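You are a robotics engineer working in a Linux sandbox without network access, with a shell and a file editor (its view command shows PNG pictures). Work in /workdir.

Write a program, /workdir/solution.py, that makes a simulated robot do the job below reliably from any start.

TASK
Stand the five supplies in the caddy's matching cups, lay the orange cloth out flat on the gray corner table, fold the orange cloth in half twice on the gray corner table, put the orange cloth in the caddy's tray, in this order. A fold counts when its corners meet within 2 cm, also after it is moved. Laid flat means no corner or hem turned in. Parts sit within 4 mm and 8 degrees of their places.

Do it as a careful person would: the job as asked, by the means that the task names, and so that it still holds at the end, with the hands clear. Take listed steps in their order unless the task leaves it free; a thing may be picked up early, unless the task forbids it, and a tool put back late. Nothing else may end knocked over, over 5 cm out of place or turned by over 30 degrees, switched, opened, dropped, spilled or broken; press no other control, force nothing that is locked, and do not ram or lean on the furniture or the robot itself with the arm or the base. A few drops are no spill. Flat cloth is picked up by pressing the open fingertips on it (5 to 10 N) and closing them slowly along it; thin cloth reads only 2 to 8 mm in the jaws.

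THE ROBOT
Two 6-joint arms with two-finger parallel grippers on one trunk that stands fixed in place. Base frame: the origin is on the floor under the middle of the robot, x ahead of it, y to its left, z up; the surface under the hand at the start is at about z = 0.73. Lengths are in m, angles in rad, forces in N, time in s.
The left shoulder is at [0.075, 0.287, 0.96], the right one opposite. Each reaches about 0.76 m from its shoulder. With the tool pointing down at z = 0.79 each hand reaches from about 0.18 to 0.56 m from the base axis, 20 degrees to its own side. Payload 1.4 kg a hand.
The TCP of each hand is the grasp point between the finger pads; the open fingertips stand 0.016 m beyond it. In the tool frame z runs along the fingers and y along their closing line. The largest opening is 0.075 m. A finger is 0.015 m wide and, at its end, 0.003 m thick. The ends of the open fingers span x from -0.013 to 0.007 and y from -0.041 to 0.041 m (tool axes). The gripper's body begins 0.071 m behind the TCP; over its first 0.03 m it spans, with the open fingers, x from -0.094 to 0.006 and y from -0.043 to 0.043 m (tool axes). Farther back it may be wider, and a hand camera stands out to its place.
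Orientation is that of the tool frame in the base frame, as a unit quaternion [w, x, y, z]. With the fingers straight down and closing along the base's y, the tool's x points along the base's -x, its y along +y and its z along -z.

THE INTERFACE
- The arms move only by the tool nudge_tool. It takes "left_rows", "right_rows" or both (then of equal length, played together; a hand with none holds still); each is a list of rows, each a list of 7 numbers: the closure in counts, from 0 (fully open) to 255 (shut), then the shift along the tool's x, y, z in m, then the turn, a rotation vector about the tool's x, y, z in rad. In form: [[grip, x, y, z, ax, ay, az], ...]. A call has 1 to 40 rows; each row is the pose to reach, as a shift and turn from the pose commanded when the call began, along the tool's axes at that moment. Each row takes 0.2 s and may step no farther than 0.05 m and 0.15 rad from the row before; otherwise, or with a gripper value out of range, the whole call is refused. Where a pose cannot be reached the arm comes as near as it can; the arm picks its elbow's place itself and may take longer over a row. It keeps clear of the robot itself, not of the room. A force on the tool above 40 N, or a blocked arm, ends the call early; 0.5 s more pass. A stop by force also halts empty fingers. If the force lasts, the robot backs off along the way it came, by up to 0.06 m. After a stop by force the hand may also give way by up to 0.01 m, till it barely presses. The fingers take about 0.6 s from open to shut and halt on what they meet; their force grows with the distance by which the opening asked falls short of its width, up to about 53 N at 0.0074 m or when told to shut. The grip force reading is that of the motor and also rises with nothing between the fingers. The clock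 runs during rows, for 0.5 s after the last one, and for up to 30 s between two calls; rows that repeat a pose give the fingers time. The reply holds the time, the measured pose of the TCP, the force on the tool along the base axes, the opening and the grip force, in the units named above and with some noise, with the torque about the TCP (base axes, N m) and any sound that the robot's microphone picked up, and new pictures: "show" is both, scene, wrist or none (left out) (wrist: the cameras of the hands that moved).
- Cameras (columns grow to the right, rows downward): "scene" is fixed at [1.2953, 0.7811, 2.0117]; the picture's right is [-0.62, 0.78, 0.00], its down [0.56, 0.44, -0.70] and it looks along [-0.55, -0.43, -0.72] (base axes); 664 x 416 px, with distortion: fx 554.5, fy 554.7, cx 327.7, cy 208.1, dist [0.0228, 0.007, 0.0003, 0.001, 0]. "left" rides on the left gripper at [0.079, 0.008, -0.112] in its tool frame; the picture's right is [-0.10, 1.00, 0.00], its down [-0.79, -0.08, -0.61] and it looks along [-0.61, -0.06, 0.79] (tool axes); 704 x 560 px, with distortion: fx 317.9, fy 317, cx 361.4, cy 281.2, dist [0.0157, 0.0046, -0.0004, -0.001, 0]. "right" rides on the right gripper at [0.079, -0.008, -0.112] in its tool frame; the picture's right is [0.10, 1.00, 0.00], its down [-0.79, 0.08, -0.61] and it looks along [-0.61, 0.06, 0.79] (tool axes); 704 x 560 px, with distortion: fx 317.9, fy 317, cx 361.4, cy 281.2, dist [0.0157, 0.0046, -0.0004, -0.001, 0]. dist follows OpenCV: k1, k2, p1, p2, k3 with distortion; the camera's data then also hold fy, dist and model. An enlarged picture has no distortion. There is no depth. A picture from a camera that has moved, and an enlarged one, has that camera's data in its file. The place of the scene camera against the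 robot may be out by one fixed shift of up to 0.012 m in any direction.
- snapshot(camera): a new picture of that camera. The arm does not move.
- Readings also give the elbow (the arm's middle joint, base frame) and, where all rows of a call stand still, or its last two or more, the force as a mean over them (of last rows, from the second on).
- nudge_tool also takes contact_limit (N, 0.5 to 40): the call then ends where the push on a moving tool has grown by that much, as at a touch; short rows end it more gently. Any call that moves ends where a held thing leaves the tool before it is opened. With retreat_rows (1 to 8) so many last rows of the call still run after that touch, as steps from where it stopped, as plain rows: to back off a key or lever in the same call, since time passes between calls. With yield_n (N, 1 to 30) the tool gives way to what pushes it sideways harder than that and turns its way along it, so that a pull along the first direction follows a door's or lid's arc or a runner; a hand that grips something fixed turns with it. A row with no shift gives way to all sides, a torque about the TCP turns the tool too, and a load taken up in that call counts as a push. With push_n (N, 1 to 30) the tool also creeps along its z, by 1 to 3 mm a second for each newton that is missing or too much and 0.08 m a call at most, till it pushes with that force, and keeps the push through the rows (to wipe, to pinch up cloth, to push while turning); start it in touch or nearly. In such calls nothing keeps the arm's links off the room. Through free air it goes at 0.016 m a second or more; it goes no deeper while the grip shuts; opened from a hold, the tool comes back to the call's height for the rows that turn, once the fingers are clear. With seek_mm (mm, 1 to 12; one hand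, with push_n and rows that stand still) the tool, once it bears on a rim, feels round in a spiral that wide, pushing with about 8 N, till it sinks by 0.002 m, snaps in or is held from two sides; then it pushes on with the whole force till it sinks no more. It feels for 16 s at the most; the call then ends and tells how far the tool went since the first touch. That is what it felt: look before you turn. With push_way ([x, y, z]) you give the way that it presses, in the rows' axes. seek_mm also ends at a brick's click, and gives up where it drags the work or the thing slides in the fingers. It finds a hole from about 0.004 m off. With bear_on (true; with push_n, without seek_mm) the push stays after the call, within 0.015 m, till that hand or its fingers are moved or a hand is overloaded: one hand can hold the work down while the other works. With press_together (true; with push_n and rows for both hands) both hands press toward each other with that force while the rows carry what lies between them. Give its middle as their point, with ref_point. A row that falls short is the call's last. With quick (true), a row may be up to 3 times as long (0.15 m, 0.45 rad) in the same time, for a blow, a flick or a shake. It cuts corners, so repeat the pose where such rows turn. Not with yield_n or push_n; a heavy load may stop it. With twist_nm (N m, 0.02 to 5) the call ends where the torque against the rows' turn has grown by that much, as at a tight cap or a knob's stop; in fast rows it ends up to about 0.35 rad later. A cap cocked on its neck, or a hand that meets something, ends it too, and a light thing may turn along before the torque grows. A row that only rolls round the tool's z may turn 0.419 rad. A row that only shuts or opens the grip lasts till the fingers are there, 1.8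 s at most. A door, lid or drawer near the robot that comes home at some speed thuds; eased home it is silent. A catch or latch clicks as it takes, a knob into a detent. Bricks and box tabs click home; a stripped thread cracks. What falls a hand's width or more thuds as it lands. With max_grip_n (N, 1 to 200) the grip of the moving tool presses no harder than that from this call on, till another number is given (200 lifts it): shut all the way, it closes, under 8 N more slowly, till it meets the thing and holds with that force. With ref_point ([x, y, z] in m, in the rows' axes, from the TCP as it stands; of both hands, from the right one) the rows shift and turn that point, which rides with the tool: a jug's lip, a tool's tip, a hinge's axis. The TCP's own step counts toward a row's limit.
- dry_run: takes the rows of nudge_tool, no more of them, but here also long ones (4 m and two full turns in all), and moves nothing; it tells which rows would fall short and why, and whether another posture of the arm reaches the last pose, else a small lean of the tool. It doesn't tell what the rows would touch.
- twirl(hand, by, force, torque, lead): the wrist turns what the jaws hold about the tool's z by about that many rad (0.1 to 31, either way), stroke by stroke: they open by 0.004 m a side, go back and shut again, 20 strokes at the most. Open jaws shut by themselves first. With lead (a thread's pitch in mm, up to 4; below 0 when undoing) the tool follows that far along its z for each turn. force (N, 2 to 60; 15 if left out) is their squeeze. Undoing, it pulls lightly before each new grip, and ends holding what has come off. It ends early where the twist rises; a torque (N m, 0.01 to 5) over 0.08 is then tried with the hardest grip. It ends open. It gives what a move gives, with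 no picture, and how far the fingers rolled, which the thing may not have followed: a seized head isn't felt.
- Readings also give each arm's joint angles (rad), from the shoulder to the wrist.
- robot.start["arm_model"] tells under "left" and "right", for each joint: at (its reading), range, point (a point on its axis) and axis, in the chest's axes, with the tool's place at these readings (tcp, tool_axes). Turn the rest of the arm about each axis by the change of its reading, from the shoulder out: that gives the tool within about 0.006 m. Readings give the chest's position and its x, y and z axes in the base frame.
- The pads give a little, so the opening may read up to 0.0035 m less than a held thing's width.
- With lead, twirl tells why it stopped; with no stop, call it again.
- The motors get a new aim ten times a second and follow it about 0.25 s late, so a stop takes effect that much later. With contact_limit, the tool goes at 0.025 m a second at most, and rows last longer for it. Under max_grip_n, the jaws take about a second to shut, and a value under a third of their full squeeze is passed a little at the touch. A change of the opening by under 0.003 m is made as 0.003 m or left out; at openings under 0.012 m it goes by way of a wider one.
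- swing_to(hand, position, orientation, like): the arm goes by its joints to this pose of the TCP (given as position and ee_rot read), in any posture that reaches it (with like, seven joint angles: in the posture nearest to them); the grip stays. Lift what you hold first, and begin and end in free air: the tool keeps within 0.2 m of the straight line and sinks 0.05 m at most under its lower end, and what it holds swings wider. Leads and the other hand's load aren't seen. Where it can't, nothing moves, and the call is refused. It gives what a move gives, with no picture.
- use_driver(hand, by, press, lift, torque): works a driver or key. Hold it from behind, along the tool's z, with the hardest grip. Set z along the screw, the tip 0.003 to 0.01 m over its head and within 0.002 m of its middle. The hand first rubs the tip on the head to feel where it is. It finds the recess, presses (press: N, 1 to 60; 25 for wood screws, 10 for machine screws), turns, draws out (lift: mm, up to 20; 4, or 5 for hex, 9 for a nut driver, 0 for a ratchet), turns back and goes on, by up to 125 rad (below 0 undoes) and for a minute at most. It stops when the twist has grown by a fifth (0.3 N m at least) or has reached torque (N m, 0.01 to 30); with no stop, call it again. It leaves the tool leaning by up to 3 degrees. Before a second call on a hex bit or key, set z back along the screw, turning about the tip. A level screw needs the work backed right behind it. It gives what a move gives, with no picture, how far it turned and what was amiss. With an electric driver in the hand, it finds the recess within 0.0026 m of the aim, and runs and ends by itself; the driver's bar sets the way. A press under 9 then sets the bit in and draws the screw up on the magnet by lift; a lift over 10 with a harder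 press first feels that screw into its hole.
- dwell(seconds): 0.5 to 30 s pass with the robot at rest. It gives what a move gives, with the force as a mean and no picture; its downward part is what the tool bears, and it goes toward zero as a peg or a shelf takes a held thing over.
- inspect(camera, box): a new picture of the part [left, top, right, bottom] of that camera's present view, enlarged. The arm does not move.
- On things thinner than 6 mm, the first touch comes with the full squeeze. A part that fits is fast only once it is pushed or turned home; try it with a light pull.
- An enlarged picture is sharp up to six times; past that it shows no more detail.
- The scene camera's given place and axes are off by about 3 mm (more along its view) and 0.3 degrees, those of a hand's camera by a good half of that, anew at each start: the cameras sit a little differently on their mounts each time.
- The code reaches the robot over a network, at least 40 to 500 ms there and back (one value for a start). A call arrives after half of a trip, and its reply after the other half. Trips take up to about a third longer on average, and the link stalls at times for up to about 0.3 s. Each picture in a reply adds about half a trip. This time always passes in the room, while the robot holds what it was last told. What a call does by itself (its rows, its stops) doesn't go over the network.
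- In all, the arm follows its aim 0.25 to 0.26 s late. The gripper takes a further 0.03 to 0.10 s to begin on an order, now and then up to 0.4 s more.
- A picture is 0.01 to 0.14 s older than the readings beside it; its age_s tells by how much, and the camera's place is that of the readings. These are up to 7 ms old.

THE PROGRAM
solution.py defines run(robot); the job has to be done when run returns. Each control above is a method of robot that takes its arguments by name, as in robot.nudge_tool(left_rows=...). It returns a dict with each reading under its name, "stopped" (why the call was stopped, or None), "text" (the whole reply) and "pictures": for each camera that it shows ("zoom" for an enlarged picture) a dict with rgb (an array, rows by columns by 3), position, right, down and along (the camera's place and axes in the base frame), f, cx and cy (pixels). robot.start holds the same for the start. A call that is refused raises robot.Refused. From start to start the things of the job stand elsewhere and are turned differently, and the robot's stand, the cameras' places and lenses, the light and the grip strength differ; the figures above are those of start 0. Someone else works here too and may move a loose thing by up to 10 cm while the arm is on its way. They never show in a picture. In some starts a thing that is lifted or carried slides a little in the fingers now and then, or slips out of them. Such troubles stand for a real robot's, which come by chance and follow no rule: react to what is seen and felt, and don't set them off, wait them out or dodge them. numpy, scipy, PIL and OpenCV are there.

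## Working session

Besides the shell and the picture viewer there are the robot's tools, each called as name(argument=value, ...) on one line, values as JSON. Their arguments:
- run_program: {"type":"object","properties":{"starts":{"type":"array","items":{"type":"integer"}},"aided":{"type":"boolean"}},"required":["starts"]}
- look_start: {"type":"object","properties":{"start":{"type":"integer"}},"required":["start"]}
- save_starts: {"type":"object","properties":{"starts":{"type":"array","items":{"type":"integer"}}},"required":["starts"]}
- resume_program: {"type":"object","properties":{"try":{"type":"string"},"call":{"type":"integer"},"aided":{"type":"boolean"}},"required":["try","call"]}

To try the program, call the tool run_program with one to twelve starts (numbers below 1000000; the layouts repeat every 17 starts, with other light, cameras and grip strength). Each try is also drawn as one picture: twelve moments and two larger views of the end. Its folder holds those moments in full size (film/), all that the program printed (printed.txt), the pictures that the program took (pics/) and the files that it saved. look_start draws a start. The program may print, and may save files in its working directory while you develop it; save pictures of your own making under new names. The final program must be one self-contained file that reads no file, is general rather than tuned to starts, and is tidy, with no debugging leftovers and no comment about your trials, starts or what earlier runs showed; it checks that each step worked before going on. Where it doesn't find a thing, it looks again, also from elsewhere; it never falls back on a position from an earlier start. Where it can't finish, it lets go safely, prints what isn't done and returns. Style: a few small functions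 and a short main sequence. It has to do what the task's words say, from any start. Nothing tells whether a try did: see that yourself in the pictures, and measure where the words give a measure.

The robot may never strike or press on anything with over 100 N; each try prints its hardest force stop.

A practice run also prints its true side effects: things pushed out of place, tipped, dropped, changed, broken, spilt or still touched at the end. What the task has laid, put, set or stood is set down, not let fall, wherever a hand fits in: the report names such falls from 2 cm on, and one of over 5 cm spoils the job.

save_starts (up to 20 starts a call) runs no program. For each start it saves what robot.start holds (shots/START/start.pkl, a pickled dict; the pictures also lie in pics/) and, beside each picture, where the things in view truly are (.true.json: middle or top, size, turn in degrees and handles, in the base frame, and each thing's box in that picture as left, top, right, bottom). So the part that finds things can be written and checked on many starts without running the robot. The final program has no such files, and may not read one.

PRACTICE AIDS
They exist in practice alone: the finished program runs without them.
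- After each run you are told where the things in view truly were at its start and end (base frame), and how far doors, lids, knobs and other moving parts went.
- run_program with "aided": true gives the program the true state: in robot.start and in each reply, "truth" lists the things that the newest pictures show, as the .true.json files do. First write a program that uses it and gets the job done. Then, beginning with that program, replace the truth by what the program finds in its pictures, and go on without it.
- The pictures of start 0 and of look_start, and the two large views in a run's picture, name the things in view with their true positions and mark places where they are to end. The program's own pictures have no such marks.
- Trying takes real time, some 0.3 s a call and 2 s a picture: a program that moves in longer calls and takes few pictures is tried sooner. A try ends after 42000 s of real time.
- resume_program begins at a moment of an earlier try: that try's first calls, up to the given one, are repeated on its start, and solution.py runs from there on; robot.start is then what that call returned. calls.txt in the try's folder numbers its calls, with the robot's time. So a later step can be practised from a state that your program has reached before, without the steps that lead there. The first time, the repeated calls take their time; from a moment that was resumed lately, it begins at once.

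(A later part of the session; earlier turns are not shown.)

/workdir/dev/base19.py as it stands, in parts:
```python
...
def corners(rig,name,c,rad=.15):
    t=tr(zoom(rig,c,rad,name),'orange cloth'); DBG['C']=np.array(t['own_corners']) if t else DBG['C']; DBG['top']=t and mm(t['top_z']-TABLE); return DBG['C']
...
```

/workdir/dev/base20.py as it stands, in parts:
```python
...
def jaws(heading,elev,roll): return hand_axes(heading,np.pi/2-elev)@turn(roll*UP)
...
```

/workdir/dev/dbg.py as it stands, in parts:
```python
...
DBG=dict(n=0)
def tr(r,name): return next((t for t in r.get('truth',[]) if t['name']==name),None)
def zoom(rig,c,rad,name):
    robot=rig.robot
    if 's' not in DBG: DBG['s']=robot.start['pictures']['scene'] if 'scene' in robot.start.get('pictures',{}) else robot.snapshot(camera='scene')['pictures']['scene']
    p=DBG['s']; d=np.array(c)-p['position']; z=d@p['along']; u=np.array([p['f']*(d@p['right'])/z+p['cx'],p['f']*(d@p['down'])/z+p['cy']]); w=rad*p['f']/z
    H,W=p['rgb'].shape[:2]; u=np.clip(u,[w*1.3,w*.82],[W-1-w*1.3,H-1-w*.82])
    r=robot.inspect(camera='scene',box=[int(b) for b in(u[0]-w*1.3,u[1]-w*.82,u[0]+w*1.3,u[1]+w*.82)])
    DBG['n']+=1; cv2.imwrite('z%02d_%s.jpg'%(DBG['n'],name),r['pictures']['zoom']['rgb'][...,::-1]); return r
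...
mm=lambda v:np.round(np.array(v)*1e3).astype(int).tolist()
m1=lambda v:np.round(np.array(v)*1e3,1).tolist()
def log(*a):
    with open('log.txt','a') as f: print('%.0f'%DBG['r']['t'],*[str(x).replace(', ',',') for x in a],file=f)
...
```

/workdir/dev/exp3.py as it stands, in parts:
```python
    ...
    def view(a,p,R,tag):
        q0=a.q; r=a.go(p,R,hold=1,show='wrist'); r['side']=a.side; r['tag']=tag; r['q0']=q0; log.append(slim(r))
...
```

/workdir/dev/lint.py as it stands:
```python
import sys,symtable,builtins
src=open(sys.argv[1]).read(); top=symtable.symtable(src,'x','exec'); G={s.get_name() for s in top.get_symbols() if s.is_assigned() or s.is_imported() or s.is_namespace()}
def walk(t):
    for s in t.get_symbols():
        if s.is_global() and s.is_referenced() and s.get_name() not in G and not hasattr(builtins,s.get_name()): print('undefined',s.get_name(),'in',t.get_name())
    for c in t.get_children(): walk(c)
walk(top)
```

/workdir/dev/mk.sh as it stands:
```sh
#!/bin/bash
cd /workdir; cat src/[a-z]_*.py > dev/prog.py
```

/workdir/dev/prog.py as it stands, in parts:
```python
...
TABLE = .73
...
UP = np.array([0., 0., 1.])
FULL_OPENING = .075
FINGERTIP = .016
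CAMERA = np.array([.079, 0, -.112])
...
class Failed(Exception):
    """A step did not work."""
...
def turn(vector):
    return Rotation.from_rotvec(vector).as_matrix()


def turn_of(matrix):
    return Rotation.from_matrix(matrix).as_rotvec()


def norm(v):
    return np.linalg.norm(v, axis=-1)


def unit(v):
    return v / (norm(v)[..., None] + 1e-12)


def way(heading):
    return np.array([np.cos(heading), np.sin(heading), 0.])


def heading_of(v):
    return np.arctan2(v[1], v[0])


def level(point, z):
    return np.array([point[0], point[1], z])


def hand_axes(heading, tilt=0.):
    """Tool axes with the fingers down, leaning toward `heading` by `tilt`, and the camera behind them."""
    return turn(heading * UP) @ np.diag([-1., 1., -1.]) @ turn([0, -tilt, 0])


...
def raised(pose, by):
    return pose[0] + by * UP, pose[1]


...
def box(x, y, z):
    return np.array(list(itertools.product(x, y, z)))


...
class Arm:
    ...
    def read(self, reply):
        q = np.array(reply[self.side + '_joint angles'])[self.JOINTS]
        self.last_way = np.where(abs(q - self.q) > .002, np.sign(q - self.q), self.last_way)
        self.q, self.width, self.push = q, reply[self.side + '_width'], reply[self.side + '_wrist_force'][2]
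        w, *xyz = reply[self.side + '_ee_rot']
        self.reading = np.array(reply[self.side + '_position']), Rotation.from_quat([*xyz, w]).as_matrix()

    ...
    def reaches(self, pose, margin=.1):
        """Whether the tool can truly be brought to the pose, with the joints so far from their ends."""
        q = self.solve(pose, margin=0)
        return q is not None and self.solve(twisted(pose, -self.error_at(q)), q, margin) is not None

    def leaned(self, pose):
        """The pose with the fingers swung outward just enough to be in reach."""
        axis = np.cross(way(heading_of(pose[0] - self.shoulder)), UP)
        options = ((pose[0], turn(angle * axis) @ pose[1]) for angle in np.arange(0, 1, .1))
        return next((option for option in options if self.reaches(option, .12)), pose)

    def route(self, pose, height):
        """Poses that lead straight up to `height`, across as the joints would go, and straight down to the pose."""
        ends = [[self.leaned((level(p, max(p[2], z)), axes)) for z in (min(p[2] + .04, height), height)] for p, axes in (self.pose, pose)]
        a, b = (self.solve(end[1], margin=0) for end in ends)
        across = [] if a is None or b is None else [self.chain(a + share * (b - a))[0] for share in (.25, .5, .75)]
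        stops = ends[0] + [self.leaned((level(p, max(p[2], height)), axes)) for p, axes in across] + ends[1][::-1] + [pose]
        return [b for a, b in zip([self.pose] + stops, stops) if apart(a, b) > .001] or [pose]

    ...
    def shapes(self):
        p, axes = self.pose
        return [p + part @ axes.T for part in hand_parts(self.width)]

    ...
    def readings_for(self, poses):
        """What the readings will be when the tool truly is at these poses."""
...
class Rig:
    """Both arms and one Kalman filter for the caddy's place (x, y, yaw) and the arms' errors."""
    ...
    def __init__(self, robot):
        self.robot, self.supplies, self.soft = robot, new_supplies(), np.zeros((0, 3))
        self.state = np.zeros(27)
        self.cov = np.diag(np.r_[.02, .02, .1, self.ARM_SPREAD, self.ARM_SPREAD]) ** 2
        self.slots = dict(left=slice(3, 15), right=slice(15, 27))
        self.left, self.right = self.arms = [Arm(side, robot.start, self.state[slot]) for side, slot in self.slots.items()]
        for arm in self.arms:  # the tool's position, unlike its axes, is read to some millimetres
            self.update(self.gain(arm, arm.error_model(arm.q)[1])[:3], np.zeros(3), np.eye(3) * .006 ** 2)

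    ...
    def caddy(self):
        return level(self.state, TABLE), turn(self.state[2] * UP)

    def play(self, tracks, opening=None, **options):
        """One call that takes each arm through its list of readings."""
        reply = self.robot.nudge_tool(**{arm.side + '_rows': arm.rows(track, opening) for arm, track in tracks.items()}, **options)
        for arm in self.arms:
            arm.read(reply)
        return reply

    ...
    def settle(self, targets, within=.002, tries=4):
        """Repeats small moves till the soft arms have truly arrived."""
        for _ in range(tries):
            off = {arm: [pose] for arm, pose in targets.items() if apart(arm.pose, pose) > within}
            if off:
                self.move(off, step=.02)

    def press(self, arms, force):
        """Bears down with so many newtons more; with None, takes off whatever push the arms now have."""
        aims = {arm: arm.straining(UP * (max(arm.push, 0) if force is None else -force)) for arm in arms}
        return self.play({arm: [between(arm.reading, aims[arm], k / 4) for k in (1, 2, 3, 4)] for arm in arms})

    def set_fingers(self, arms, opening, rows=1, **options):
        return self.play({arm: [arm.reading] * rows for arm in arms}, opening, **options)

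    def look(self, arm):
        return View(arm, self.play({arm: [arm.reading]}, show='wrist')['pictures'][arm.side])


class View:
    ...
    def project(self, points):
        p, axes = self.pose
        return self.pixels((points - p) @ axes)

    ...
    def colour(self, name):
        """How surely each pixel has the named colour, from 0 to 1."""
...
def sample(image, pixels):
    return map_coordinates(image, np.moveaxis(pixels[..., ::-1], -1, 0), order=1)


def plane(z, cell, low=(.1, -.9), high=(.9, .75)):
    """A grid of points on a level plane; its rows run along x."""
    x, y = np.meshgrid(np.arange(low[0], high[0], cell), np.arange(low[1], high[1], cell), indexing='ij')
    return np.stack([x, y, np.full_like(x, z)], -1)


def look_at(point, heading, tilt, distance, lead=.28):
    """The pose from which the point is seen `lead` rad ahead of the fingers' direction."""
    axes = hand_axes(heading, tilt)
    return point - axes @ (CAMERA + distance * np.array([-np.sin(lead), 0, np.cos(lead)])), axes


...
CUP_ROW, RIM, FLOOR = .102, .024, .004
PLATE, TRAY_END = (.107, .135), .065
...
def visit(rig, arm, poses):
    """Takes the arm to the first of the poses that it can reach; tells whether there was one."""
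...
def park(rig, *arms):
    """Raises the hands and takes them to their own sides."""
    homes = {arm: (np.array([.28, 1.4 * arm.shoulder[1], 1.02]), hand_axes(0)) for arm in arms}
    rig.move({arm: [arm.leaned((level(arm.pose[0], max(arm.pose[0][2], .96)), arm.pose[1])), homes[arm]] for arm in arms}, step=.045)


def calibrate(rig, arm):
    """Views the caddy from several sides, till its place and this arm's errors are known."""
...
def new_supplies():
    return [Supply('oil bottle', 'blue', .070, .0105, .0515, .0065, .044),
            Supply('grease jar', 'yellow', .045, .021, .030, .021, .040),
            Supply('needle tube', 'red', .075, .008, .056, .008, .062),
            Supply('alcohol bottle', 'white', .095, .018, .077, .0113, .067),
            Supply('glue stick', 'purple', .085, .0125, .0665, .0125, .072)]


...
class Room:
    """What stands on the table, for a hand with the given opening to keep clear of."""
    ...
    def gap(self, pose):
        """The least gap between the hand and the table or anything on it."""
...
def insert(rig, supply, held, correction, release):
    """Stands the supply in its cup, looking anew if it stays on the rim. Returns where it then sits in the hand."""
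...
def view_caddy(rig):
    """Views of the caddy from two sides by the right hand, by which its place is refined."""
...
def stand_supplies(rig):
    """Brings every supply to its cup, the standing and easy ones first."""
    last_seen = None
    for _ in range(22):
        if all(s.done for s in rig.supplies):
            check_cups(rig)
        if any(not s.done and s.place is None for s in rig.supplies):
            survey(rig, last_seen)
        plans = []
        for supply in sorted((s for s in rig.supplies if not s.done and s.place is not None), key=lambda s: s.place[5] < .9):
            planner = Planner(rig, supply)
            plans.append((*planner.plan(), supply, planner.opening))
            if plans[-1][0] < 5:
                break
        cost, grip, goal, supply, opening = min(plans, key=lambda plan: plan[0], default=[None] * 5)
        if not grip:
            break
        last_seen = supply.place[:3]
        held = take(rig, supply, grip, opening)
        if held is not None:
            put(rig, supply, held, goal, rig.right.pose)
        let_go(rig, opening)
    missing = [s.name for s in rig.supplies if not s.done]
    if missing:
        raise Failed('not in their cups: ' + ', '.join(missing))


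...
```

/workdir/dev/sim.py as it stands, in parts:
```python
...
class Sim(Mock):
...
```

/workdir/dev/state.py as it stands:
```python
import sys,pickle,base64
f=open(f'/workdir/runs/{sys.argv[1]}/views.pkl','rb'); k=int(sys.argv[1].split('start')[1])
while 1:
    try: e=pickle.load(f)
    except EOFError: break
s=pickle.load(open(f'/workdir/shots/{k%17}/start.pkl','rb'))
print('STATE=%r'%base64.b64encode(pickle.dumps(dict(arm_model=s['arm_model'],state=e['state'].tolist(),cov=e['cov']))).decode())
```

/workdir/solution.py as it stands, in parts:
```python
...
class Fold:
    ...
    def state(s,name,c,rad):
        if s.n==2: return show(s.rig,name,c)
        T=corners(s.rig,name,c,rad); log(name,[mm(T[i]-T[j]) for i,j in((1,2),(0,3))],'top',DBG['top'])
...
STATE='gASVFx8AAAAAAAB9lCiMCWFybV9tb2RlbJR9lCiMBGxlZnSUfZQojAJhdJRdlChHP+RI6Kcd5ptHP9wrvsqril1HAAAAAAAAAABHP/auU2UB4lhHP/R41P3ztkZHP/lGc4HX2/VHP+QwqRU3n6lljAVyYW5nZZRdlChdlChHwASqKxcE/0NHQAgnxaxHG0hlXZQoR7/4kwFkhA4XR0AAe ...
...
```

```bash
cd /workdir; mkdir -p dev/old; cp src/f_cloth.py dev/old/f_cloth_v1.py; cp src/e_see.py dev/old/e_see_v1.py; rm src/f_cloth.py
cat > src/e_see.py <<'EOF'


# ---------------------------------------------------------------- seeing the cloth

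SIDE, CLOTH_CELL = .302, .002


def orange_at(view, points):
    """Whether the view shows cloth at the points; it looks paler the more aslant it is seen."""
    return sample(view.colour('orange'), view.project(points)) > .1 + .45 * unit(view.eye - points)[..., 2]


class Outline:
    """The cloth as the views show it from above. Its corners go round from the near right one to the near left one."""

    def __init__(self, views, z=TABLE + .002):
        grid = plane(z, CLOTH_CELL, (.1, -.5), (.9, .8))
        seen = sum(sample(view.free, view.project(grid)) for view in views)
        orange = sum(orange_at(view, grid) * 1. for view in views) > .49 * np.maximum(seen, 1)
        _, labels, stats, _ = cv2.connectedComponentsWithStats(cv2.erode(np.uint8(orange), np.ones((5, 5))))
        mask = orange & (cv2.dilate(np.uint8(labels == 1 + np.argmax(np.r_[stats[1:, 4], 0])), np.ones((9, 9))) > 0)
        self.points, self.area = grid[mask], mask.sum() * CLOTH_CELL ** 2
        self.found = self.area > .003
        self.whole = self.found and (seen[cv2.dilate(np.uint8(mask), np.ones((5, 5))) > 0] > 0).all()
        if self.found:
            middle, _, angle = cv2.minAreaRect(np.float32(self.points[:, :2]))
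            self.middle, self.yaw = level(middle, z), np.radians((angle + 45) % 90 - 45)
            self.corners = np.array([self.points[np.argmax(self.points @ way(self.yaw + k * np.pi / 4))] for k in (-3, -1, 1, 3)])
            self.ahead = unit(np.array([-1, 1, 1, -1]) @ self.corners)
            self.size = np.ptp(self.points @ turn(self.yaw * UP), axis=0)[:2]
            depth = cv2.distanceTransform(np.uint8(mask), cv2.DIST_L2, 5) * CLOTH_CELL
            self.inner = grid[depth > min(.045, .7 * depth.max())]

    def folded(self, times):
        """Whether it has the shape of the flat cloth folded in half so many times."""
        size = SIDE / np.array([1 + (times > 0), 1 + (times > 1)])
        return (abs(np.sort(self.size) - size - .005) < .03).all() and self.area > .88 * size.prod()


def see_cloth(rig, point):
    """Looks down at the cloth with the left hand, from more places if need be, till all its outline has been seen."""
    arm, views = rig.left, []
    arm.opening = 0
    for swing, shift in (-.9, 0), (.3, 0), (-.6, -.15), (0, .1), (-1.2, 0), (0, -.3):
        aim = level(point, TABLE) + [0, shift, 0]
        heading = heading_of(aim - arm.shoulder)
        if visit(rig, arm, (look_at(aim, heading + swing * less, tilt, distance, .42)
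                            for distance in (.45, .4) for less in (1, .6) for tilt in (.1, .3, -.1, .5, .7))):
            views.append(rig.look(arm))
            cloth = Outline(views)
            if cloth.whole:
                rig.cloth = cloth
                return cloth
            if cloth.found:
                point = cloth.points.mean(0) - [0, shift, 0]
    raise Failed('the cloth was not found')


def corner_in(view, near, outward):
    """The cloth's corner that points `outward` near the given point, as this view shows it; or None."""
    grid = level(near, 0) + plane(TABLE + .003, .001, (-.05, -.05), (.05, .05))
    points = grid[cv2.morphologyEx(np.uint8(orange_at(view, grid)), cv2.MORPH_OPEN, np.ones((3, 3))) > 0]
    if len(points) < 100:
        return None
    corner = points[np.argsort(points @ outward)[-4:]].mean(0)
    clear = sample(view.free, view.project(corner + .002 * unit(outward))[None])[0] and abs(corner - near)[:2].max() < .047
    return corner if clear else None


def hem_middle(view, ends, out):
    """The middle of the hem whose ends are about here, with the cloth on the side away from `out`."""
    along = unit(ends[1] - ends[0])
    ends = [corner_in(view, end, out + sign * along) for end, sign in zip(ends, (-1, 1))]
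    if any(end is None for end in ends):
        raise Failed('the cloth has moved')
    middle, along = np.mean(ends, 0), unit(ends[1] - ends[0])
    out = unit(out - (out @ along) * along)
    lines = middle + np.r_[-.045:-.024:.005, .025:.046:.005][:, None, None] * along + np.arange(-.04, .05, .001)[:, None] * out
    return middle + np.clip(.001 * np.median(orange_at(view, lines).sum(1)) - .04, -.03, .03) * out
EOF
cat > src/f_touch.py <<'EOF'


# ---------------------------------------------------------------- sliding, pinching and clamping the cloth

HELD = .001  # the least opening with cloth in the jaws


def fingertip(pose):
    return pose[0] + pose[1] @ [np.clip(-.05 * pose[1][2, 0] - .004, -.013, .005), 0, FINGERTIP]


def tip_at(point, axes, height=0.):
    """The pose that has the fingertips so far above this point of the table."""
    return level(point, TABLE + height) - fingertip((0, axes)), axes


def workable(room, arm, pose, gap, margin):
    """Whether the arm reaches the pose, clear of the things on the table and of the robot's own platform."""
    x, _, z = (pose[0] + np.array([CAMERA, [0, 0, -.15]]) @ pose[1].T).T
    return ((x > .202) | (z > .9)).all() and room.gap(raised(pose, .005)) > gap and arm.reaches(pose, margin)


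def stance(room, arm, point, heading, tilt, height=0., twists=(.45,)):
    """The workable pose with the fingertips over the point, with as little more twist and tilt as may be."""
    options = sorted(itertools.product(np.arange(-8, 9) * .15, np.arange(0, .86 + 1.5 * height - tilt, .07)),
                     key=lambda option: abs(option[0]) + .8 * option[1])
    for twist in twists:
        for swing, more in options:
            pose = tip_at(point, hand_axes(heading + swing, tilt + more), height)
            if abs(swing) < twist + .01 and workable(room, arm, pose, .008, .1):
                return pose
    raise Failed('the cloth is out of reach')


def press_on(rig, arm, pose, opening, force):
    """Presses the open fingertips on the cloth at this pose. Returns the options that keep up the push in a move."""
    arm.opening = opening
    rig.move({arm: arm.route(raised(pose, .025), TABLE + .13)}, step=.04)
    rig.settle({arm: raised(pose, .01)}, .004, 2)
    rig.move({arm: [pose]}, step=.004)
    pressing = dict(push_n=force, push_way=(-UP @ arm.pose[1]).tolist())
    rig.play({arm: [arm.reading] * 4}, **pressing)
    return pressing


def slide_path(rig, cloth, middle, yaw):
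    """The left hand's poses that drag the cloth to this place, from a spot where friction also turns it aright."""
    arm, room, shift, spin = rig.left, Room(rig, FULL_OPENING), level(middle - cloth.middle, 0), yaw - cloth.yaw
    pull, offsets = turn(-spin / 2 * UP) @ unit(shift), cloth.inner - cloth.middle
    aside = np.clip(norm(cloth.points - cloth.middle).mean() ** 2 * spin / norm(shift), -.1, .1)
    for less, lead in (1, .07), (1, 0), (.6, 0), (.3, -.05), (0, .1):
        offset = offsets[np.argmin(abs(offsets @ np.cross(pull, UP) - less * aside) + .3 * abs(offsets @ pull - lead))]
        heading, path = heading_of(cloth.middle + offset + shift / 2 - arm.shoulder) - spin / 2, []
        with contextlib.suppress(Failed):
            for share in np.linspace(0, 1 + .008 / norm(shift), 5):
                chord = share * np.sinc(share * spin / 2 / np.pi) / np.sinc(spin / 2 / np.pi) * turn((share - 1) * spin / 2 * UP) @ shift
                path.append(stance(room, arm, cloth.middle + chord + turn(share * spin * UP) @ offset, heading + share * spin, 0))
            return path
    raise Failed('the cloth is out of reach')


def slide(rig, middle, yaw):
    """Drags the cloth to this place under the left hand's fingertips, and looks where it has come to lie."""
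    arm, path = rig.left, slide_path(rig, rig.cloth, middle, yaw)
    pressing = press_on(rig, arm, path[0], FULL_OPENING, 5)
    rig.move({arm: [raised(pose, fingertip(arm.pose)[2] - TABLE) for pose in path[1:]]}, step=.012, **pressing)
    rig.move({arm: [raised(arm.pose, .03), arm.leaned(raised(arm.pose, .1))]}, step=.02)
    see_cloth(rig, middle)


def bring(rig, middle, yaw, within):
    """Slides the cloth till it lies within so much of this place, along x and y."""
    for _ in range(3):
        off, askew = abs(rig.cloth.middle - middle)[:2], abs(rig.cloth.yaw - yaw)
        if (off > within).any() or askew > .17 and norm(off) > .01:
            slide(rig, middle, yaw)


def pinch(rig, arm, spot, axes, opening, force):
    """Presses the open fingertips on the spot and closes them slowly along the cloth."""
    arm.opening = opening
    rig.move({arm: [tip_at(spot, axes, height) for height in (.035, .018)]}, step=.02)
    rig.settle({arm: tip_at(spot, axes, .014)}, .0025)
    rig.move({arm: [tip_at(spot, axes)]}, step=.004)
    for _ in range(3):
        rig.press([arm], force)
        if not rig.set_fingers([arm], 0, max_grip_n=25)['stopped']:
            rig.press([arm], -force)
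            break
        arm.opening = max(arm.width - .004, 0)
    squeeze(rig, arm)


def squeeze(rig, arm):
    rig.set_fingers([arm], 0, 2, max_grip_n=200)
    if arm.width < HELD:
        raise Failed('the fingers missed the cloth')


class Jaw:
    """A hand used like tongs, with the finger on this side of the tool's y axis (1 or -1) underneath the cloth."""

    def __init__(self, rig, arm, side, firmness=.3):
        self.rig, self.arm, self.side = rig, arm, side
        self.options = sorted(itertools.product(np.arange(-13, 14) * .07, (0, .15, .3, -.2), (0, -.1, .1, -.2)),
                              key=lambda o: abs(o[0]) + firmness * (abs(o[1]) + abs(o[2])))

    def finger(self, opening):
        return np.array([.005, self.side * (max(opening, .003) / 2 + .003), FINGERTIP])

    @property
    def tip(self):
        return self.arm.pose[0] + self.arm.pose[1] @ self.finger(self.arm.width)

    def at(self, point, height, axes):
        """The pose with the lower fingertip so far above the point."""
        return level(point, TABLE + height) - axes @ self.finger(self.arm.opening), axes

    def pose(self, point, height, heading, slope, swing=0., roll=0.):
        """The workable pose there that is nearest to the one asked for: the jaws' plane falls by `slope` toward
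        `heading`, and the fingers are swung within that plane and rolled about themselves."""
        room, side = Room(self.rig, self.arm.opening + .005), self.side
        for steeper, less, aside in self.options:
            plane_axes = turn((heading + aside) * UP) @ turn([0, slope + steeper, 0]) @ turn(side * swing * (1 - less) * UP)
            pose = self.at(point, height, plane_axes @ [[0, 0, 1], [-side, 0, 0], [0, -side, 0]] @ turn(roll * UP))
            if min(slope, .5) <= slope + steeper <= max(slope, 1.65) and workable(room, self.arm, pose, 0, .05):
                return pose
        raise Failed('the cloth is out of reach')

    def move(self, poses, step):
        self.rig.move({self.arm: poses}, step=step)

    def track(self, opening, rows, rise=0.):
        """The readings that keep the lower fingertip in place, or let it rise, while the fingers go to the opening."""
        tip, axes = self.tip, self.arm.pose[1]
        steps = np.linspace((self.arm.width, 0), (opening, rise), rows + 1)[1:]
        return self.arm.readings_for([(tip + up * UP - axes @ self.finger(width), axes) for width, up in steps])

    def open(self, opening, rows):
        self.rig.play({self.arm: self.track(opening, rows)}, opening)

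    def shut(self, rise):
        self.rig.play({self.arm: self.track(.016, 5, rise)}, .016)
        self.rig.set_fingers([self.arm], 0, max_grip_n=25)
        squeeze(self.rig, self.arm)


def scoop(jaw, nose, heading, depth, reach):
    """Clamps a folded edge: the lower fingertip waits on the table before the edge's `nose`, and the left hand,
    pressing `reach` behind that, slides the cloth `depth` far up the finger, which points toward `heading`."""
    rig, right, left, ahead = jaw.rig, jaw.arm, jaw.rig.left, way(heading)
    right.opening = .05
    waiting = jaw.pose(nose - .015 * ahead, 0, min(heading, 1.4) if jaw.side > 0 else heading, .68)
    spot = nose + reach * ahead + .009 * jaw.side * np.cross(UP, ahead)
    pushing = stance(Room(rig, .05), left, spot, heading + np.pi, .5, .002, (.3,))
    jaw.move(right.route(raised(waiting, .05), TABLE + .17), .045)
    rig.settle({right: raised(waiting, .014)}, .003, 3)
    jaw.move([waiting], .004)
    rig.press([right], 2)
    pressing = press_on(rig, left, pushing, .03, 4)
    goal = (fingertip(left.pose) + jaw.tip - nose) @ ahead - depth
    for _ in range(3):
        short = fingertip(left.pose) @ ahead - goal
        if short > .004:
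            rig.move({left: [(left.pose[0] - (short + .009) * ahead, left.pose[1])]}, step=.006, **pressing)
    rig.press([right], -2)
    jaw.shut(.006)
    rig.move({left: [raised(left.pose, .02), (left.pose[0] + .03 * ahead + .05 * UP, left.pose[1])]}, step=.02)


def set_free(rig):
    """Lowers whatever the hands hold till it rests, lets go and takes them away."""
    holding_arms = [arm for arm in rig.arms if arm.opening == 0 and arm.width > HELD]
    if holding_arms:
        rig.move({arm: [arm.leaned(tip_at(fingertip(arm.pose), arm.pose[1], .02))] for arm in holding_arms}, step=.01, contact_limit=12)
    for arm in holding_arms:
        rig.set_fingers([arm], min(arm.width + .025, FULL_OPENING), 3)
    rig.move({arm: [arm.leaned((arm.pose[0] - .04 * arm.pose[1][:, 2], arm.pose[1]))] for arm in rig.arms}, step=.01)
    park(rig, *rig.arms)
EOF
cat > src/g_fold.py <<'EOF'


# ---------------------------------------------------------------- folding the cloth and putting it away

AHEAD, ASIDE = way(0), way(np.pi / 2)
TRAY, TRAY_SIZE = np.array([0, -.035, 0]), np.array([.206, .192])


def folding_place(rig):
    """Where the flat cloth lies for the first fold: well on the table and just clear of the caddy."""
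    origin, axes = rig.caddy
    caddy_left = (origin + box((-PLATE[0], PLATE[0]), (-PLATE[1], PLATE[1]), [0]) @ axes.T)[:, 1].max()
    return np.array([.4, max(caddy_left + .195, .22), TABLE])


def move_together(jaws, stops, step):
    jaws[0].rig.move({jaw.arm: list(poses) for jaw, poses in zip(jaws, zip(*stops))}, step=step)


class FirstFold:
    """Both hands pinch up the ends of the middle line, let the halves hang, and trail them down toward the robot."""
    TILT, HANG, LENGTH = .3, .178, .143

    def __init__(self, rig):
        self.rig, self.jaws = rig, [Jaw(rig, arm, 1, 3) for arm in (rig.right, rig.left)]
        self.end = folding_place(rig) + [-.015, .005, 0]

    def __call__(self):
        bring(self.rig, folding_place(self.rig), -.15, .03)
        park(self.rig, self.rig.left)
        self.take()
        self.lay()
        self.let_go()

    def take(self):
        """One hand pinches after the other, so that the second finds the pleat that the first has raised."""
        rig, cloth, room = self.rig, self.rig.cloth, Room(self.rig, .05)
        hems, aside, grips, hovers = cloth.corners[[[0, 1], [3, 2]]], np.cross(UP, cloth.ahead), [], []
        for jaw, hem, out in zip(self.jaws, hems, (-aside, aside)):
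            over = lambda point, height: stance(room, jaw.arm, point, heading_of(aside), self.TILT, height, (0, .15, .45, 1.2))
            spot, jaw.arm.opening = hem.mean(0) - .018 * out, .04
            grips.append(over(spot, 0)[1])
            hovers.append([over(spot - .08 * grips[-1][:, 2], height) for height in (.19, .07)])
        move_together(self.jaws, zip(*hovers), .04)
        hems[1] += np.outer([.012, -.012], cloth.ahead)  # the first pinch draws these corners in
        for jaw, hem, out, axes, opening, force in zip(self.jaws, hems, (-aside, aside), grips, (.04, .046), (8, 6)):
            pinch(rig, jaw.arm, hem_middle(rig.look(jaw.arm), hem, out) - .018 * out, axes, opening, force)
        self.swings = [np.arcsin(-axes[2, 0]) for axes in grips]

    def lay(self):
        right, left = (fingertip(jaw.arm.pose) for jaw in self.jaws)
        middle, yaw, half = (right + left) / 2, heading_of(left - right) - np.pi / 2, norm((left - right)[:2]) / 2 - .0005
        start = self.end + (self.LENGTH + .035) * AHEAD

        def poses(point, height, heading, slope):
            return [jaw.pose(point + sign * half * way(heading + np.pi / 2), height, heading, slope, swing)
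                    for jaw, sign, swing in zip(self.jaws, (-1, 1), self.swings)]

        lifting = [poses(middle, .09, yaw, 1.48)]
        lifting += [poses(middle + t * (start - middle), self.HANG, (1 - t) * yaw, 1.31 - .35 * t) for t in (0, .33, .67, 1, 1)]
        laying = [poses(self.end + t * self.LENGTH * AHEAD, .01 + t * (self.LENGTH - .024), 0, .7 + .26 * t) for t in (1, .57, .14, 0)]
        move_together(self.jaws, lifting, .025)
        move_together(self.jaws, laying, .015)
        self.rig.settle({jaw.arm: pose for jaw, pose in zip(self.jaws, poses(self.end, .004, 0, .7))}, .004, 1)

    def let_go(self):
        rig, tips = self.rig, [jaw.tip for jaw in self.jaws]
        rig.play({jaw.arm: jaw.track(.024, 3) for jaw in self.jaws}, .024)
        rig.move({jaw.arm: [jaw.arm.leaned(jaw.at(tip - .025 * AHEAD, tip[2] - TABLE + .0075, jaw.arm.pose[1]))]
                  for jaw, tip in zip(self.jaws, tips)}, step=.005)
        rig.move({arm: [arm.leaned((arm.pose[0] + up * UP, turn(pitch * ASIDE) @ arm.pose[1])) for up, pitch in ((.02, 0), (.11, .3))]
                  for arm in rig.arms}, step=.03)
        park(rig, *rig.arms)


class SecondFold:
    """The strip is laid lengthwise with its folded edge on the right. The right hand lifts its near end by that edge,
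    the left one slips a finger under the end and clamps it by the hems, and both turn it over onto the far end."""
    PLACE, INSET, DEPTH, OVERHANG = np.array([.535, .29, TABLE]), .04, .027, .022
    SWING, PITCH, LANE = .38, 1.69, .3
    LANDING = np.array([.01, 0, 0])  # how much farther than its length the clamped corner falls from the fingertip

    def __init__(self, rig):
        self.rig, self.jaws = rig, [Jaw(rig, rig.right, 1), Jaw(rig, rig.left, -1)]
        self.right, self.left = self.jaws

    def __call__(self):
        self.line_up()
        strip = self.rig.cloth
        self.yaw = heading_of(strip.ahead)
        scoop(self.right, strip.corners[0] + self.INSET * strip.ahead, self.yaw + np.pi / 2, .03, .11)
        self.clamp()
        self.turn_over()
        self.let_go()

    def line_up(self):
        """Turns the strip by pulling its left end toward the robot, which keeps the layers together, then shifts it."""
        strip = self.rig.cloth
        if strip.size[0] < strip.size[1]:
            radius = .079 * way(strip.yaw + np.pi / 2)
            slide(self.rig, strip.middle - radius + turn((1.5 - strip.yaw) * UP) @ radius, 1.5)
        bring(self.rig, self.PLACE, -.12, (.02, .025))
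        if not self.rig.cloth.folded(1) or self.rig.cloth.size[0] < self.rig.cloth.size[1]:
            raise Failed('the strip did not turn')
        park(self.rig, self.rig.left)

    def clamp(self):
        rig, right, left, ahead, aside = self.rig, self.right, self.left, way(self.yaw), way(self.yaw + np.pi / 2)
        lifted = right.at(right.tip - .008 * aside, .04, rig.right.pose[1])
        right.move([lifted], .01)
        rig.settle({rig.right: lifted}, .003, 2)
        rig.left.opening, held = .06, right.tip
        left.move([left.pose(held - .06 * ahead + .1 * aside, .1, self.yaw, 1.22, .7),
                   left.pose(held - .065 * ahead + .06 * aside, .04, self.yaw, .84, .7)], .04)
        corner = corner_in(rig.look(rig.left), held - .03 * ahead + .125 * aside, aside - ahead)
        if corner is None:
            raise Failed('the near corner was not seen')
        self.yaw = heading_of(corner - held) - np.pi / 2 - np.arcsin(self.INSET / norm((corner - held)[:2]))
        ahead, aside = way(self.yaw), way(self.yaw + np.pi / 2)
        gate = held - self.INSET * ahead + .028 * aside
        under = lambda point, swing, height=.01: left.pose(point, height, self.yaw, .7, swing)
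        left.move([under(gate - .015 * ahead, .73, .022)], .015)
        rig.settle({rig.left: under(gate - .015 * ahead, .73)})
        left.move([under(gate + (self.DEPTH - .004) * ahead, .73)], .006)
        for overhang, swing in (.055, .5), (self.OVERHANG, self.SWING):
            seen = corner_in(rig.look(rig.left), corner, aside - ahead)
            corner = corner if seen is None else seen
            pose = under(corner + self.DEPTH * ahead - overhang * aside, swing)
            left.move([pose], .008)
        rig.settle({rig.left: pose}, .004, 1)
        self.flap = np.array([(left.tip - corner) @ ahead, (corner - left.tip) @ aside, 0])
        left.shut(.012)
        self.span = (right.tip - left.tip) @ turn(self.yaw * UP)

    def poses(self, point, height, pitch, roll, slope, yaw=0., floor=.022):
        """Both hands' poses with the left fingertip over the point and the end of the strip rolled over so far."""
        offset = self.span[0] * (np.cos(roll) * way(yaw) - np.sin(roll) * UP) - (norm(self.span[1:]) - .002) * way(yaw + np.pi / 2)
        return (self.right.pose(point + offset, max(height + offset[2], floor), 1.4, slope, roll=roll),
                self.left.pose(point, height, yaw, pitch, self.SWING))

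    def aim(self):
        """Where the left fingertip belongs, by the far corner as it now lies."""
        seen = corner_in(self.rig.look(self.rig.left), self.far, AHEAD + ASIDE)
        self.far = self.far if seen is None else seen
        return self.far - self.flap - self.LANDING

    def turn_over(self):
        """Draws the strip toward the robot, which straightens it and brings its far end in reach, then folds it over."""
        lane = lambda x: np.array([x, self.LANE, TABLE])
        drawn = self.poses(lane(.26), .085, 1.43, 1.05, .44)
        move_together(self.jaws, [self.poses(self.left.tip - .02 * AHEAD, .06, .96, .44, .58, self.yaw),
                                  self.poses(lane(.31), .08, 1.22, .79, .49), drawn, drawn,
                                  self.poses(lane(.325), .1, 1.57, 1.66, .44)], .02)
        self.far = lane(.5) + self.flap[1] * ASIDE
        end = self.aim()
        move_together(self.jaws, [self.poses(end - .07 * AHEAD, .085, self.PITCH, 2.36, .56),
                                  self.poses(end - .03 * AHEAD, .05, self.PITCH, 2.88, .73)], .015)
        down = self.poses(self.aim(), .026, self.PITCH, np.pi, .84, floor=.035)
        move_together(self.jaws, [down], .01)
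        self.rig.settle({jaw.arm: pose for jaw, pose in zip(self.jaws, down)}, .004, 2)

    def let_go(self):
        """The right hand slips out first; the left one then sets its corner on the far one and lets it fall forward."""
        rig, right, left = self.rig, self.rig.right, self.rig.left
        Jaw(rig, right, -1).open(.022, 3)
        rig.move({right: [(right.pose[0] - .04 * right.pose[1][:, 2], right.pose[1])]}, step=.007)
        rig.move({right: [right.leaned(raised(right.pose, .1))]}, step=.04)
        for _ in range(2):
            rig.settle({left: self.left.pose(self.aim(), .016, 0, self.PITCH, self.SWING)}, .003, 2)
        self.left.open(.06, 6)
        self.left.move([raised(left.pose, .03), left.leaned(raised(left.pose, .1))], .02)
        park(rig, *rig.arms)


class Stowing:
    """The right hand clamps the packet deep by its right edge and trails it low over the tray's left wall."""
    DEPTH, HEIGHT = .042, .05

    def __init__(self, rig):
        self.rig, self.jaw = rig, Jaw(rig, rig.right, -1)

    def __call__(self):
        self.line_up()
        packet = self.rig.cloth
        heading, aside = heading_of(packet.ahead) + np.pi / 2, np.cross(UP, packet.ahead)
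        across = packet.points[abs((packet.points - packet.middle) @ packet.ahead) < .02] @ aside
        half = packet.middle @ aside - across.min()
        scoop(self.jaw, packet.middle - .009 * packet.ahead - half * aside, heading, self.DEPTH, .125)
        park(self.rig, self.rig.left)
        self.carry(heading, half)
        self.let_go()

    def line_up(self):
        """Shifts the packet to the left if the right hand has no room between it and the supplies."""
        rig, packet, room = self.rig, self.rig.cloth, Room(self.rig, .055)
        rig.right.opening = .05
        for shift in np.arange(0, .16, .03):
            with contextlib.suppress(Failed):
                nose = packet.middle - .1 * np.cross(UP, packet.ahead) + shift * ASIDE
                pose = self.jaw.pose(nose, 0, heading_of(packet.ahead) + np.pi / 2, .68)
                if room.gap(raised(pose, .02)) > .004 and pose[1][2, 2] > -.72:
                    break
        bring(rig, packet.middle + shift * ASIDE, packet.yaw, .02)
        park(rig, rig.left)

    def carry(self, heading, half):
        jaw, (origin, axes), start = self.jaw, self.rig.caddy, self.jaw.tip
        self.back = -axes[:, 0]
        end, final = origin + axes @ (TRAY + [half - self.DEPTH + .012, -.009, 0]), heading_of(self.back)
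        at = lambda back, height, slope=.61: jaw.pose(end + back * self.back, height, final, slope)
        halfway = jaw.pose((start + end + .19 * self.back) / 2, self.HEIGHT, (heading + final) / 2, .61)
        paths = [jaw.pose(start, self.HEIGHT, heading, .61)], [halfway, at(.19, self.HEIGHT)], [at(.09, self.HEIGHT)], [at(.03, .035), at(0, .014, .79)]
        for path, step in zip(paths, (.012, .02, .015, .012)):
            jaw.move(path, step)
            self.rig.settle({jaw.arm: path[-1]}, .005, 1)

    def let_go(self):
        jaw, tip, axes = self.jaw, self.jaw.tip, self.jaw.arm.pose[1]
        out = lambda back, up: jaw.at(tip - back * self.back, tip[2] - TABLE + up, axes)
        jaw.open(.04, 4)
        jaw.move([out(.025, .006), out(.045, .018)], .006)
        jaw.move([out(.05, .04), jaw.arm.leaned(out(.05, .15))], .02)


def lay_flat(rig):
    """Draws the cloth wholly onto the table."""
    see_cloth(rig, (.5, .33))
    slide(rig, folding_place(rig), -.15)
    if not rig.cloth.folded(0):
        raise Failed('the cloth does not lie flat')


def fold(rig, how, times):
    """Makes one fold, and tries again as long as the cloth has kept its shape."""
    for _ in range(3):
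        try:
            how(rig)()
        except Failed:
            set_free(rig)
        if see_cloth(rig, rig.cloth.middle).folded(times):
            return
        if not rig.cloth.folded(times - 1):
            break
    raise Failed('the fold did not come out right')


def fold_once(rig):
    fold(rig, FirstFold, 1)


def fold_again(rig):
    fold(rig, SecondFold, 2)


def put_in_tray(rig):
    for _ in range(3):
        view_caddy(rig)
        try:
            Stowing(rig)()
        except Failed:
            set_free(rig)
        packet, (origin, axes) = Outline(view_caddy(rig), TABLE + FLOOR + .01), rig.caddy
        if packet.found and (abs((packet.middle - origin) @ axes - TRAY)[:2] < (TRAY_SIZE - SIDE / 2) / 2 + .01).all():
            return
        park(rig, rig.right)
        if not see_cloth(rig, rig.cloth.middle).folded(2):
            break
    raise Failed('the cloth does not lie in the tray')
EOF
cat > src/h_main.py <<'EOF'


# ---------------------------------------------------------------- the job

def find_caddy(rig):
    rig.set_fingers(rig.arms, 0)
    park(rig, *rig.arms)
    for arm in rig.arms:
        calibrate(rig, arm)
        park(rig, arm)


def run(robot):
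    rig = Rig(robot)
    steps = [find_caddy, stand_supplies, lay_flat, fold_once, fold_again, put_in_tray]
    try:
        while steps:
            steps[0](rig)
            steps.pop(0)
        park(rig, *rig.arms)
    except (Failed, robot.Refused) as trouble:
        print('Stopped:', trouble)
        with contextlib.suppress(robot.Refused):
            set_free(rig)
    undone = [f'stand the {s.name} in its cup' for s in rig.supplies if not s.done] + [step.__name__.replace('_', ' ') for step in steps]
    print('Not done: ' + ', '.join(undone) if undone else 'Done.')
EOF
python - <<'EOF'
import re
p='/workdir/src/d_supplies.py'; s=open(p).read()
s=s.replace("""    missing = [s.name for s in rig.supplies if not s.done]
    if missing:
        raise Failed('not in their cups: ' + ', '.join(missing))
""","""    park(rig, rig.right)
""")
open(p,'w').write(s)
p='/workdir/src/a_base.py'; s=open(p).read()
s=s.replace("self.robot, self.supplies, self.soft = robot, new_supplies(), np.zeros((0, 3))","self.robot, self.supplies, self.soft, self.cloth = robot, new_supplies(), np.zeros((0, 3)), None")
open(p,'w').write(s)
EOF
tail -5 src/d_supplies.py; sh dev/mk.sh; python dev/lint.py dev/prog.py; wc -l dev/prog.py
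```

```text
        held = take(rig, supply, grip, opening)
        if held is not None:
            put(rig, supply, held, goal, rig.right.pose)
        let_go(rig, opening)
    park(rig, rig.right)
1632 dev/prog.py
```

```bash
cd /workdir; cat > dev/log2.py <<'EOF'

def corners(rig,name,c,rad=.15):
    t=tr(zoom(rig,c,rad,name),'orange cloth'); DBG['C']=np.array(t['own_corners']) if t else DBG.get('C',np.zeros((4,3))); DBG['top']=t and mm(t['top_z']-TABLE); return DBG['C']
def truth():
    t=tr(DBG['r'],'orange cloth'); return np.array(t['own_corners']) if t else None
def spread(C): return '=%d/%d'%tuple(1e3*max(norm((a-b)[:n]) for a in C for b in C) for n in(3,2))
def show(rig,name,c,rad=.125):
    C=corners(rig,name,c,rad); m=level(C.mean(0),TABLE); log(name,spread(C),[mm(C[i]-m) for i in(3,0,1,2)],'top',DBG['top']); return C
def around(owner,name,before=None,after=None):
    f=getattr(owner,name) if owner else globals()[name]
    def g(*a,**k):
        before and before(*a,**k)
        try: r=f(*a,**k)
        except Failed as e:
            if DBG.get('e') is not e: log('FAILED in',name,e)
            DBG['e']=e; raise
        after and after(r,*a,**k); return r
    g.__name__=name; setattr(owner,name,g) if owner else globals().__setitem__(name,g)
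def _seen(c,rig,p):
    C=truth(); o=''
    if C is not None: o=spread(C) if c.size.max()<.22 else [mm((C[i]-C[j])[:2]) for i,j in((1,2),(0,3))] if c.size.min()<.22 else ''
    log('see',mm(c.size),'a%.0f'%(c.area*1e3),mm(c.middle[:2]),'%.0f'%np.degrees(c.yaw),[n for n in(0,1,2) if c.folded(n)],o)
around(None,'see_cloth',after=_seen)
_mv=Rig.move
def _m(s,paths,*a,**k):
    st=_mv(s,paths,*a,**k)
    if st: log('MOVE',''.join(a.side[0] for a in paths),st[:80])
    return st
Rig.move=_m
_jp=Jaw.pose
def _p(s,point,height,heading,slope,swing=0.,roll=0.):
    r=_jp(s,point,height,heading,slope,swing,roll); want=turn(heading*UP)@turn([0,slope,0])@turn(s.side*swing*UP)@[[0,0,1],[-s.side,0,0],[0,-s.side,0]]@turn(roll*UP); d=norm(turn_of(want.T@r[1]))
    if d>.02: DBG.setdefault('alt',[]).append(s.arm.side[0]+'%.0f'%np.degrees(d))
    return r
Jaw.pose=_p
alt=lambda:' '.join(DBG.pop('alt',[]))
W=lambda rig:m1([a.width for a in (rig.right,rig.left)])
def near_pair(C,p): return C[np.argsort(norm(C-p))[:2]]
around(None,'slide'); around(None,'pinch'); around(FirstFold,'take',after=lambda r,s:log(' took',W(s.rig),mm(s.swings)))
around(FirstFold,'lay',after=lambda r,s:log(' laid',W(s.rig),alt()))
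def _s0(jaw,nose,heading,*a): DBG['scoop']=nose,turn((heading-np.pi/2)*UP); DBG['C0']=corners(jaw.rig,'scoop0',nose+[0,.06,0],.15)
def _s1(r,jaw,nose,heading,*a):
    R=DBG['scoop'][1]; C=corners(jaw.rig,'scoop',nose+[0,.03,0],.1); log(' scoop',W(jaw.rig)[0],'tip',mm((jaw.tip-level(nose,TABLE))@R),'moved',[mm((c-b)@R)[:2] for c,b in zip(C,DBG['C0'])],alt())
around(None,'scoop',_s0,_s1)
def _shut0(s,rise):
    if s.arm.side=='left':
        s.rig.look(s.arm); s.rig.look(s.rig.right); C=corners(s.rig,'traced',s.tip,.1); log(' traced tip',mm(s.tip-[0,0,TABLE]),round(s.arm.push),'A',[mm(a-s.tip) for a in near_pair(C,s.tip)])
    else: s.rig.look(s.arm); s.rig.look(s.rig.left)
around(Jaw,'shut',_shut0)
def _clamp(r,s):
    s.rig.look(s.rig.left); C=corners(s.rig,'clamped',s.left.tip,.1); log(' clamped',W(s.rig),'yaw %.0f'%np.degrees(s.yaw),'flap',mm(s.flap[:2]),'span',mm(s.span),'A',[mm((a-s.left.tip)@turn(s.yaw*UP)) for a in near_pair(C,s.left.tip)],alt())
around(SecondFold,'clamp',after=_clamp); around(SecondFold,'line_up')
_ci=corner_in
def corner_in(view,near,outward):
    r=_ci(view,near,outward); C=truth()
    if C is not None:
        P=near_pair(C,near if r is None else r); t=P[np.argmax(P@outward)]; DBG.setdefault('ci',[]).append(None if r is None else mm((r-t)[:2]))
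    return r
def _aim(r,s):
    C=truth(); C=DBG['C'] if C is None else C; tip=s.left.tip; o=np.argsort(C[:,2])
    log('  aim far',mm(s.far[:2]),'go',mm((r-tip)[:2]),'h',mm(tip[2]-TABLE),'T',[mm(t-tip) for t in C[o[2:]]],'ci',DBG.pop('ci',''),W(s.rig),alt())
around(SecondFold,'aim',after=_aim)
def _down(s): s.rig.look(s.rig.right); corners(s.rig,'down',s.far-[.05,.05,0],.11)
around(SecondFold,'let_go',_down,lambda r,s:show(s.rig,'fold2',s.far-[.07,.07,0])); around(SecondFold,'turn_over')
def _open0(s,opening,rows):
    if s.arm.side=='left':
        C=corners(s.rig,'opening',s.tip,.1); o=np.argsort(C[:,2]); DBG['tip']=s.tip; log('  opening h',mm(s.tip[2]-TABLE),'B',[mm((b-s.tip)[:2]) for b in C[o[:2]]],'T',[mm(t-s.tip) for t in C[o[2:]]])
def _open1(r,s,opening,rows):
    s.rig.look(s.arm)
    if s.arm.side=='left': C=corners(s.rig,'opened',s.tip,.1); log('  opened',[mm(C[i]-level(DBG['tip'],TABLE)) for i in(3,0,1,2)])
around(Jaw,'open',_open0,_open1)
around(Stowing,'line_up')
def _carry(r,s,*a): s.rig.look(s.rig.right); show(s.rig,' in',s.jaw.tip); log('  ',W(s.rig)[0],alt())
around(Stowing,'carry',after=_carry)
def _tray(r,s):
    o,a=s.rig.caddy; C=show(s.rig,'tray',o+a@TRAY); log(' K',mm((C.mean(0)-o)@a-TRAY))
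around(Stowing,'let_go',after=_tray)
for _n in 'lay_flat','fold_once','fold_again','put_in_tray': around(None,_n,after=lambda r,rig,n=_n:log('OK',n))
around(None,'set_free',lambda rig:log('SET FREE',W(rig)))
def skip_supplies(rig):
    for s in rig.supplies: s.done=True
def resumed(robot):
    import base64
    d=pickle.loads(base64.b64decode(STATE)); r=robot.start; DBG['r']=r; robot.start=dict(r,arm_model=d['arm_model']); robot.start.pop('pictures',None)
    rig=Rig(robot); rig.state[:]=d['state']; rig.cov=d['cov']; skip_supplies(rig)
    for a in rig.arms: a.opening=a.width
    return rig
_run=run
def run(robot):
    try: _run(robot)
    except TimeUp: print('time up')
EOF
cat > dev/c.sh <<'EOF'
# usage: sh dev/c.sh STATE_RUN|- FILES...
cd /workdir; sh dev/mk.sh; S=$1; shift; cat dev/prog.py dev/dbg.py dev/sup.py dev/log2.py > solution.py; [ $S != - ] && python dev/state.py $S >> solution.py; for f in "$@"; do cat dev/$f.py >> solution.py; done; python dev/lint.py solution.py
EOF
cat > dev/exp26.py <<'EOF'
stand_supplies=skip_supplies; DBG['cap']=620
EOF
cat > dev/sim2.py <<'EOF'
import sys; sys.path.insert(0,'/workdir/dev')
from sim import Sim
import os,numpy as np,importlib.util as I
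from scipy.optimize import linprog
from scipy.spatial import ConvexHull
def depth(A,B):
    E=np.r_[ConvexHull(A).equations,ConvexHull(B).equations]; r=linprog([0,0,0,1],A_ub=np.c_[E[:,:3],-np.ones(len(E))],b_ub=-E[:,3],bounds=[(None,None)]*4); return 2*r.x[3]
def setup(k):
    os.makedirs(f'/tmp/sim_start{k}',exist_ok=True); os.chdir(f'/tmp/sim_start{k}'); os.system('rm -f *')
    sp=I.spec_from_file_location('sol','/workdir/solution.py'); M=I.module_from_spec(sp); sp.loader.exec_module(M); S=Sim(k,M); M.dump=lambda *a,**k:0; S.G=[]; Z=.732
    def find(rig): g=S.T['green caddy']; rig.state[:3]=*g['centre'][:2],np.radians(g['yaw']); rig.set_fingers(rig.arms,0); M.park(rig,*rig.arms); S.rig=rig
    M.find_caddy=find; M.stand_supplies=M.skip_supplies; M.sight_caddy=lambda *a:True; M.Rig.press=lambda *a:None; M.truth=lambda:S.poly; M.cv2.imwrite=lambda *a:0
    def rect(mid,a,b,yaw=0): S.poly=M.level(mid,Z)+np.array([[-a,-b,0],[a,-b,0],[a,b,0],[-a,b,0]])/2@M.turn(yaw*M.UP).T
    sp=M.slide_path
    def path(rig,cloth,goal,yaw): r=sp(rig,cloth,goal,yaw); S.poly=M.level(goal,Z)+(S.poly-S.poly.mean(0))@M.turn((yaw-cloth.yaw)*M.UP).T; return r
    M.slide_path=path; A=M.around
    A(M.FirstFold,'lay',after=lambda r,s:rect(s.end+[.072,0,0],.15,.302))
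    def scooped(r,jaw,nose,heading,depth,reach):
        S.poly-=(depth+.005)*M.way(heading)
    A(None,'scoop',after=scooped)
    A(M.SecondFold,'turn_over',lambda s:rect([.41,.245,0],.18,.155)); A(M.SecondFold,'let_go',after=lambda r,s:rect([.424,.247,0],.145,.16))
    A(M.Stowing,'let_go',lambda s:rect(s.rig.caddy[0]+s.rig.caddy[1]@M.TRAY,.16,.145,s.rig.state[2]))
    mv=M.Rig.move
    def m(rig,paths,*a,**kw):
        r=mv(rig,paths,*a,**kw); a,b=[x.shapes() for x in rig.arms]
        if M.norm(rig.left.pose[0]-rig.right.pose[0])<.25: S.G.append((*min((round(1e3*depth(p,q)),i,j) for i,p in enumerate(a) for j,q in enumerate(b)),round(S.r["t"])))
        return r
    M.Rig.move=m
    return M,S
if __name__=='__main__':
    for k in map(int,sys.argv[1:]):
        M,S=setup(k); M.run(S); L=open('log.txt').read().split('\n')[:-1]
        print(k%17,round(S.r['t']),S.short[:2],[g for g in S.G if g[0]<8],[l for l in L if 'FAIL' in l or 'MOVE' in l],'slides',sum(' see ' in l for l in L),[l.split(']')[-1].strip() for l in L if 'laid' in l or 'scoop' in l],L[-4][4:],flush=True)
        if len(sys.argv)==2: print(*L,sep='\n')
EOF
sh dev/c.sh - exp26; time python dev/sim2.py 8
```

```text
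undefined STATE in resumed
Done.
8 245 [] [] [] slides 6 ['r4 r4', '', '']    2.0 r6
10 see [304,309] a85 [522,310] -7 [0] 
28 see [304,308] a84 [407,228] -9 [0] 
28 OK lay_flat
45  took [2.0,2.0] [300,300]
54  laid [2.0,2.0] r4 r4
70 see [152,302] a46 [458,225] 0 [1] [[0,-302],[0,-302]]
70 OK fold_once
95 see [304,154] a46 [380,152] -4 [1] [[301,-21],[301,-21]]
114 see [304,154] a46 [536,290] -7 [1] [[300,-36],[300,-36]]
141  scoop 2.0 tip [-2,-10,11] moved [[0,0],[0,0],[0,0],[0,0]] 
155  traced tip [415,322,10] -1 A [[-25,26,-8],[-43,-123,-8]]
159  clamped [2.0,2.0] yaw -7 flap [27,22] span [8,-110,13] A [[-32,23,-25],[-32,-127,-25]] l10 l6
164   aim far [499,322] go [137,0] h 100 T [[175,22,-98],[-5,22,-98]] ci [[3,0],[-2,0],[1,-2],[-2,0],[0,-1],None,[1,-1],[-1,0]] [2.0,2.0] 
167   aim far [499,323] go [30,1] h 50 T [[68,22,-48],[-112,22,-48]] ci [[-1,1]] [2.0,2.0] 
175   aim far [500,323] go [1,-1] h 26 T [[38,21,-24],[-142,21,-24]] ci [[0,0]] [22.0,2.0] 
176   aim far [499,323] go [0,1] h 16 T [[38,22,-14],[-142,22,-14]] ci [[-1,1]] [22.0,2.0] 
176   opening h 16 B [[-142,-133],[38,-133]] T [[38,22,-14],[-142,22,-14]]
178   opened [[-142,22,2],[-142,-133,2],[38,-133,2],[38,22,2]]
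184 fold2 =237/237 [[-90,78,2],[-90,-78,2],[90,-78,2],[90,78,2]] top 0
187 see [146,160] a23 [425,248] 0 [2] =215/215
187 OK fold_again
218  scoop 2.0 tip [-2,-10,11] moved [[0,0],[0,0],[0,0],[0,0]] 
231  in =215/215 [[-73,80,2],[-73,-80,2],[73,-80,2],[73,80,2]] top 0
231    2.0 r6
237 tray =215/215 [[80,72,2],[-64,87,2],[-80,-72,2],[64,-87,2]] top 0
237  K [0,0,2]
243 OK put_in_tray
real	0m8.593s
user	0m8.041s
sys	0m0.794s
```

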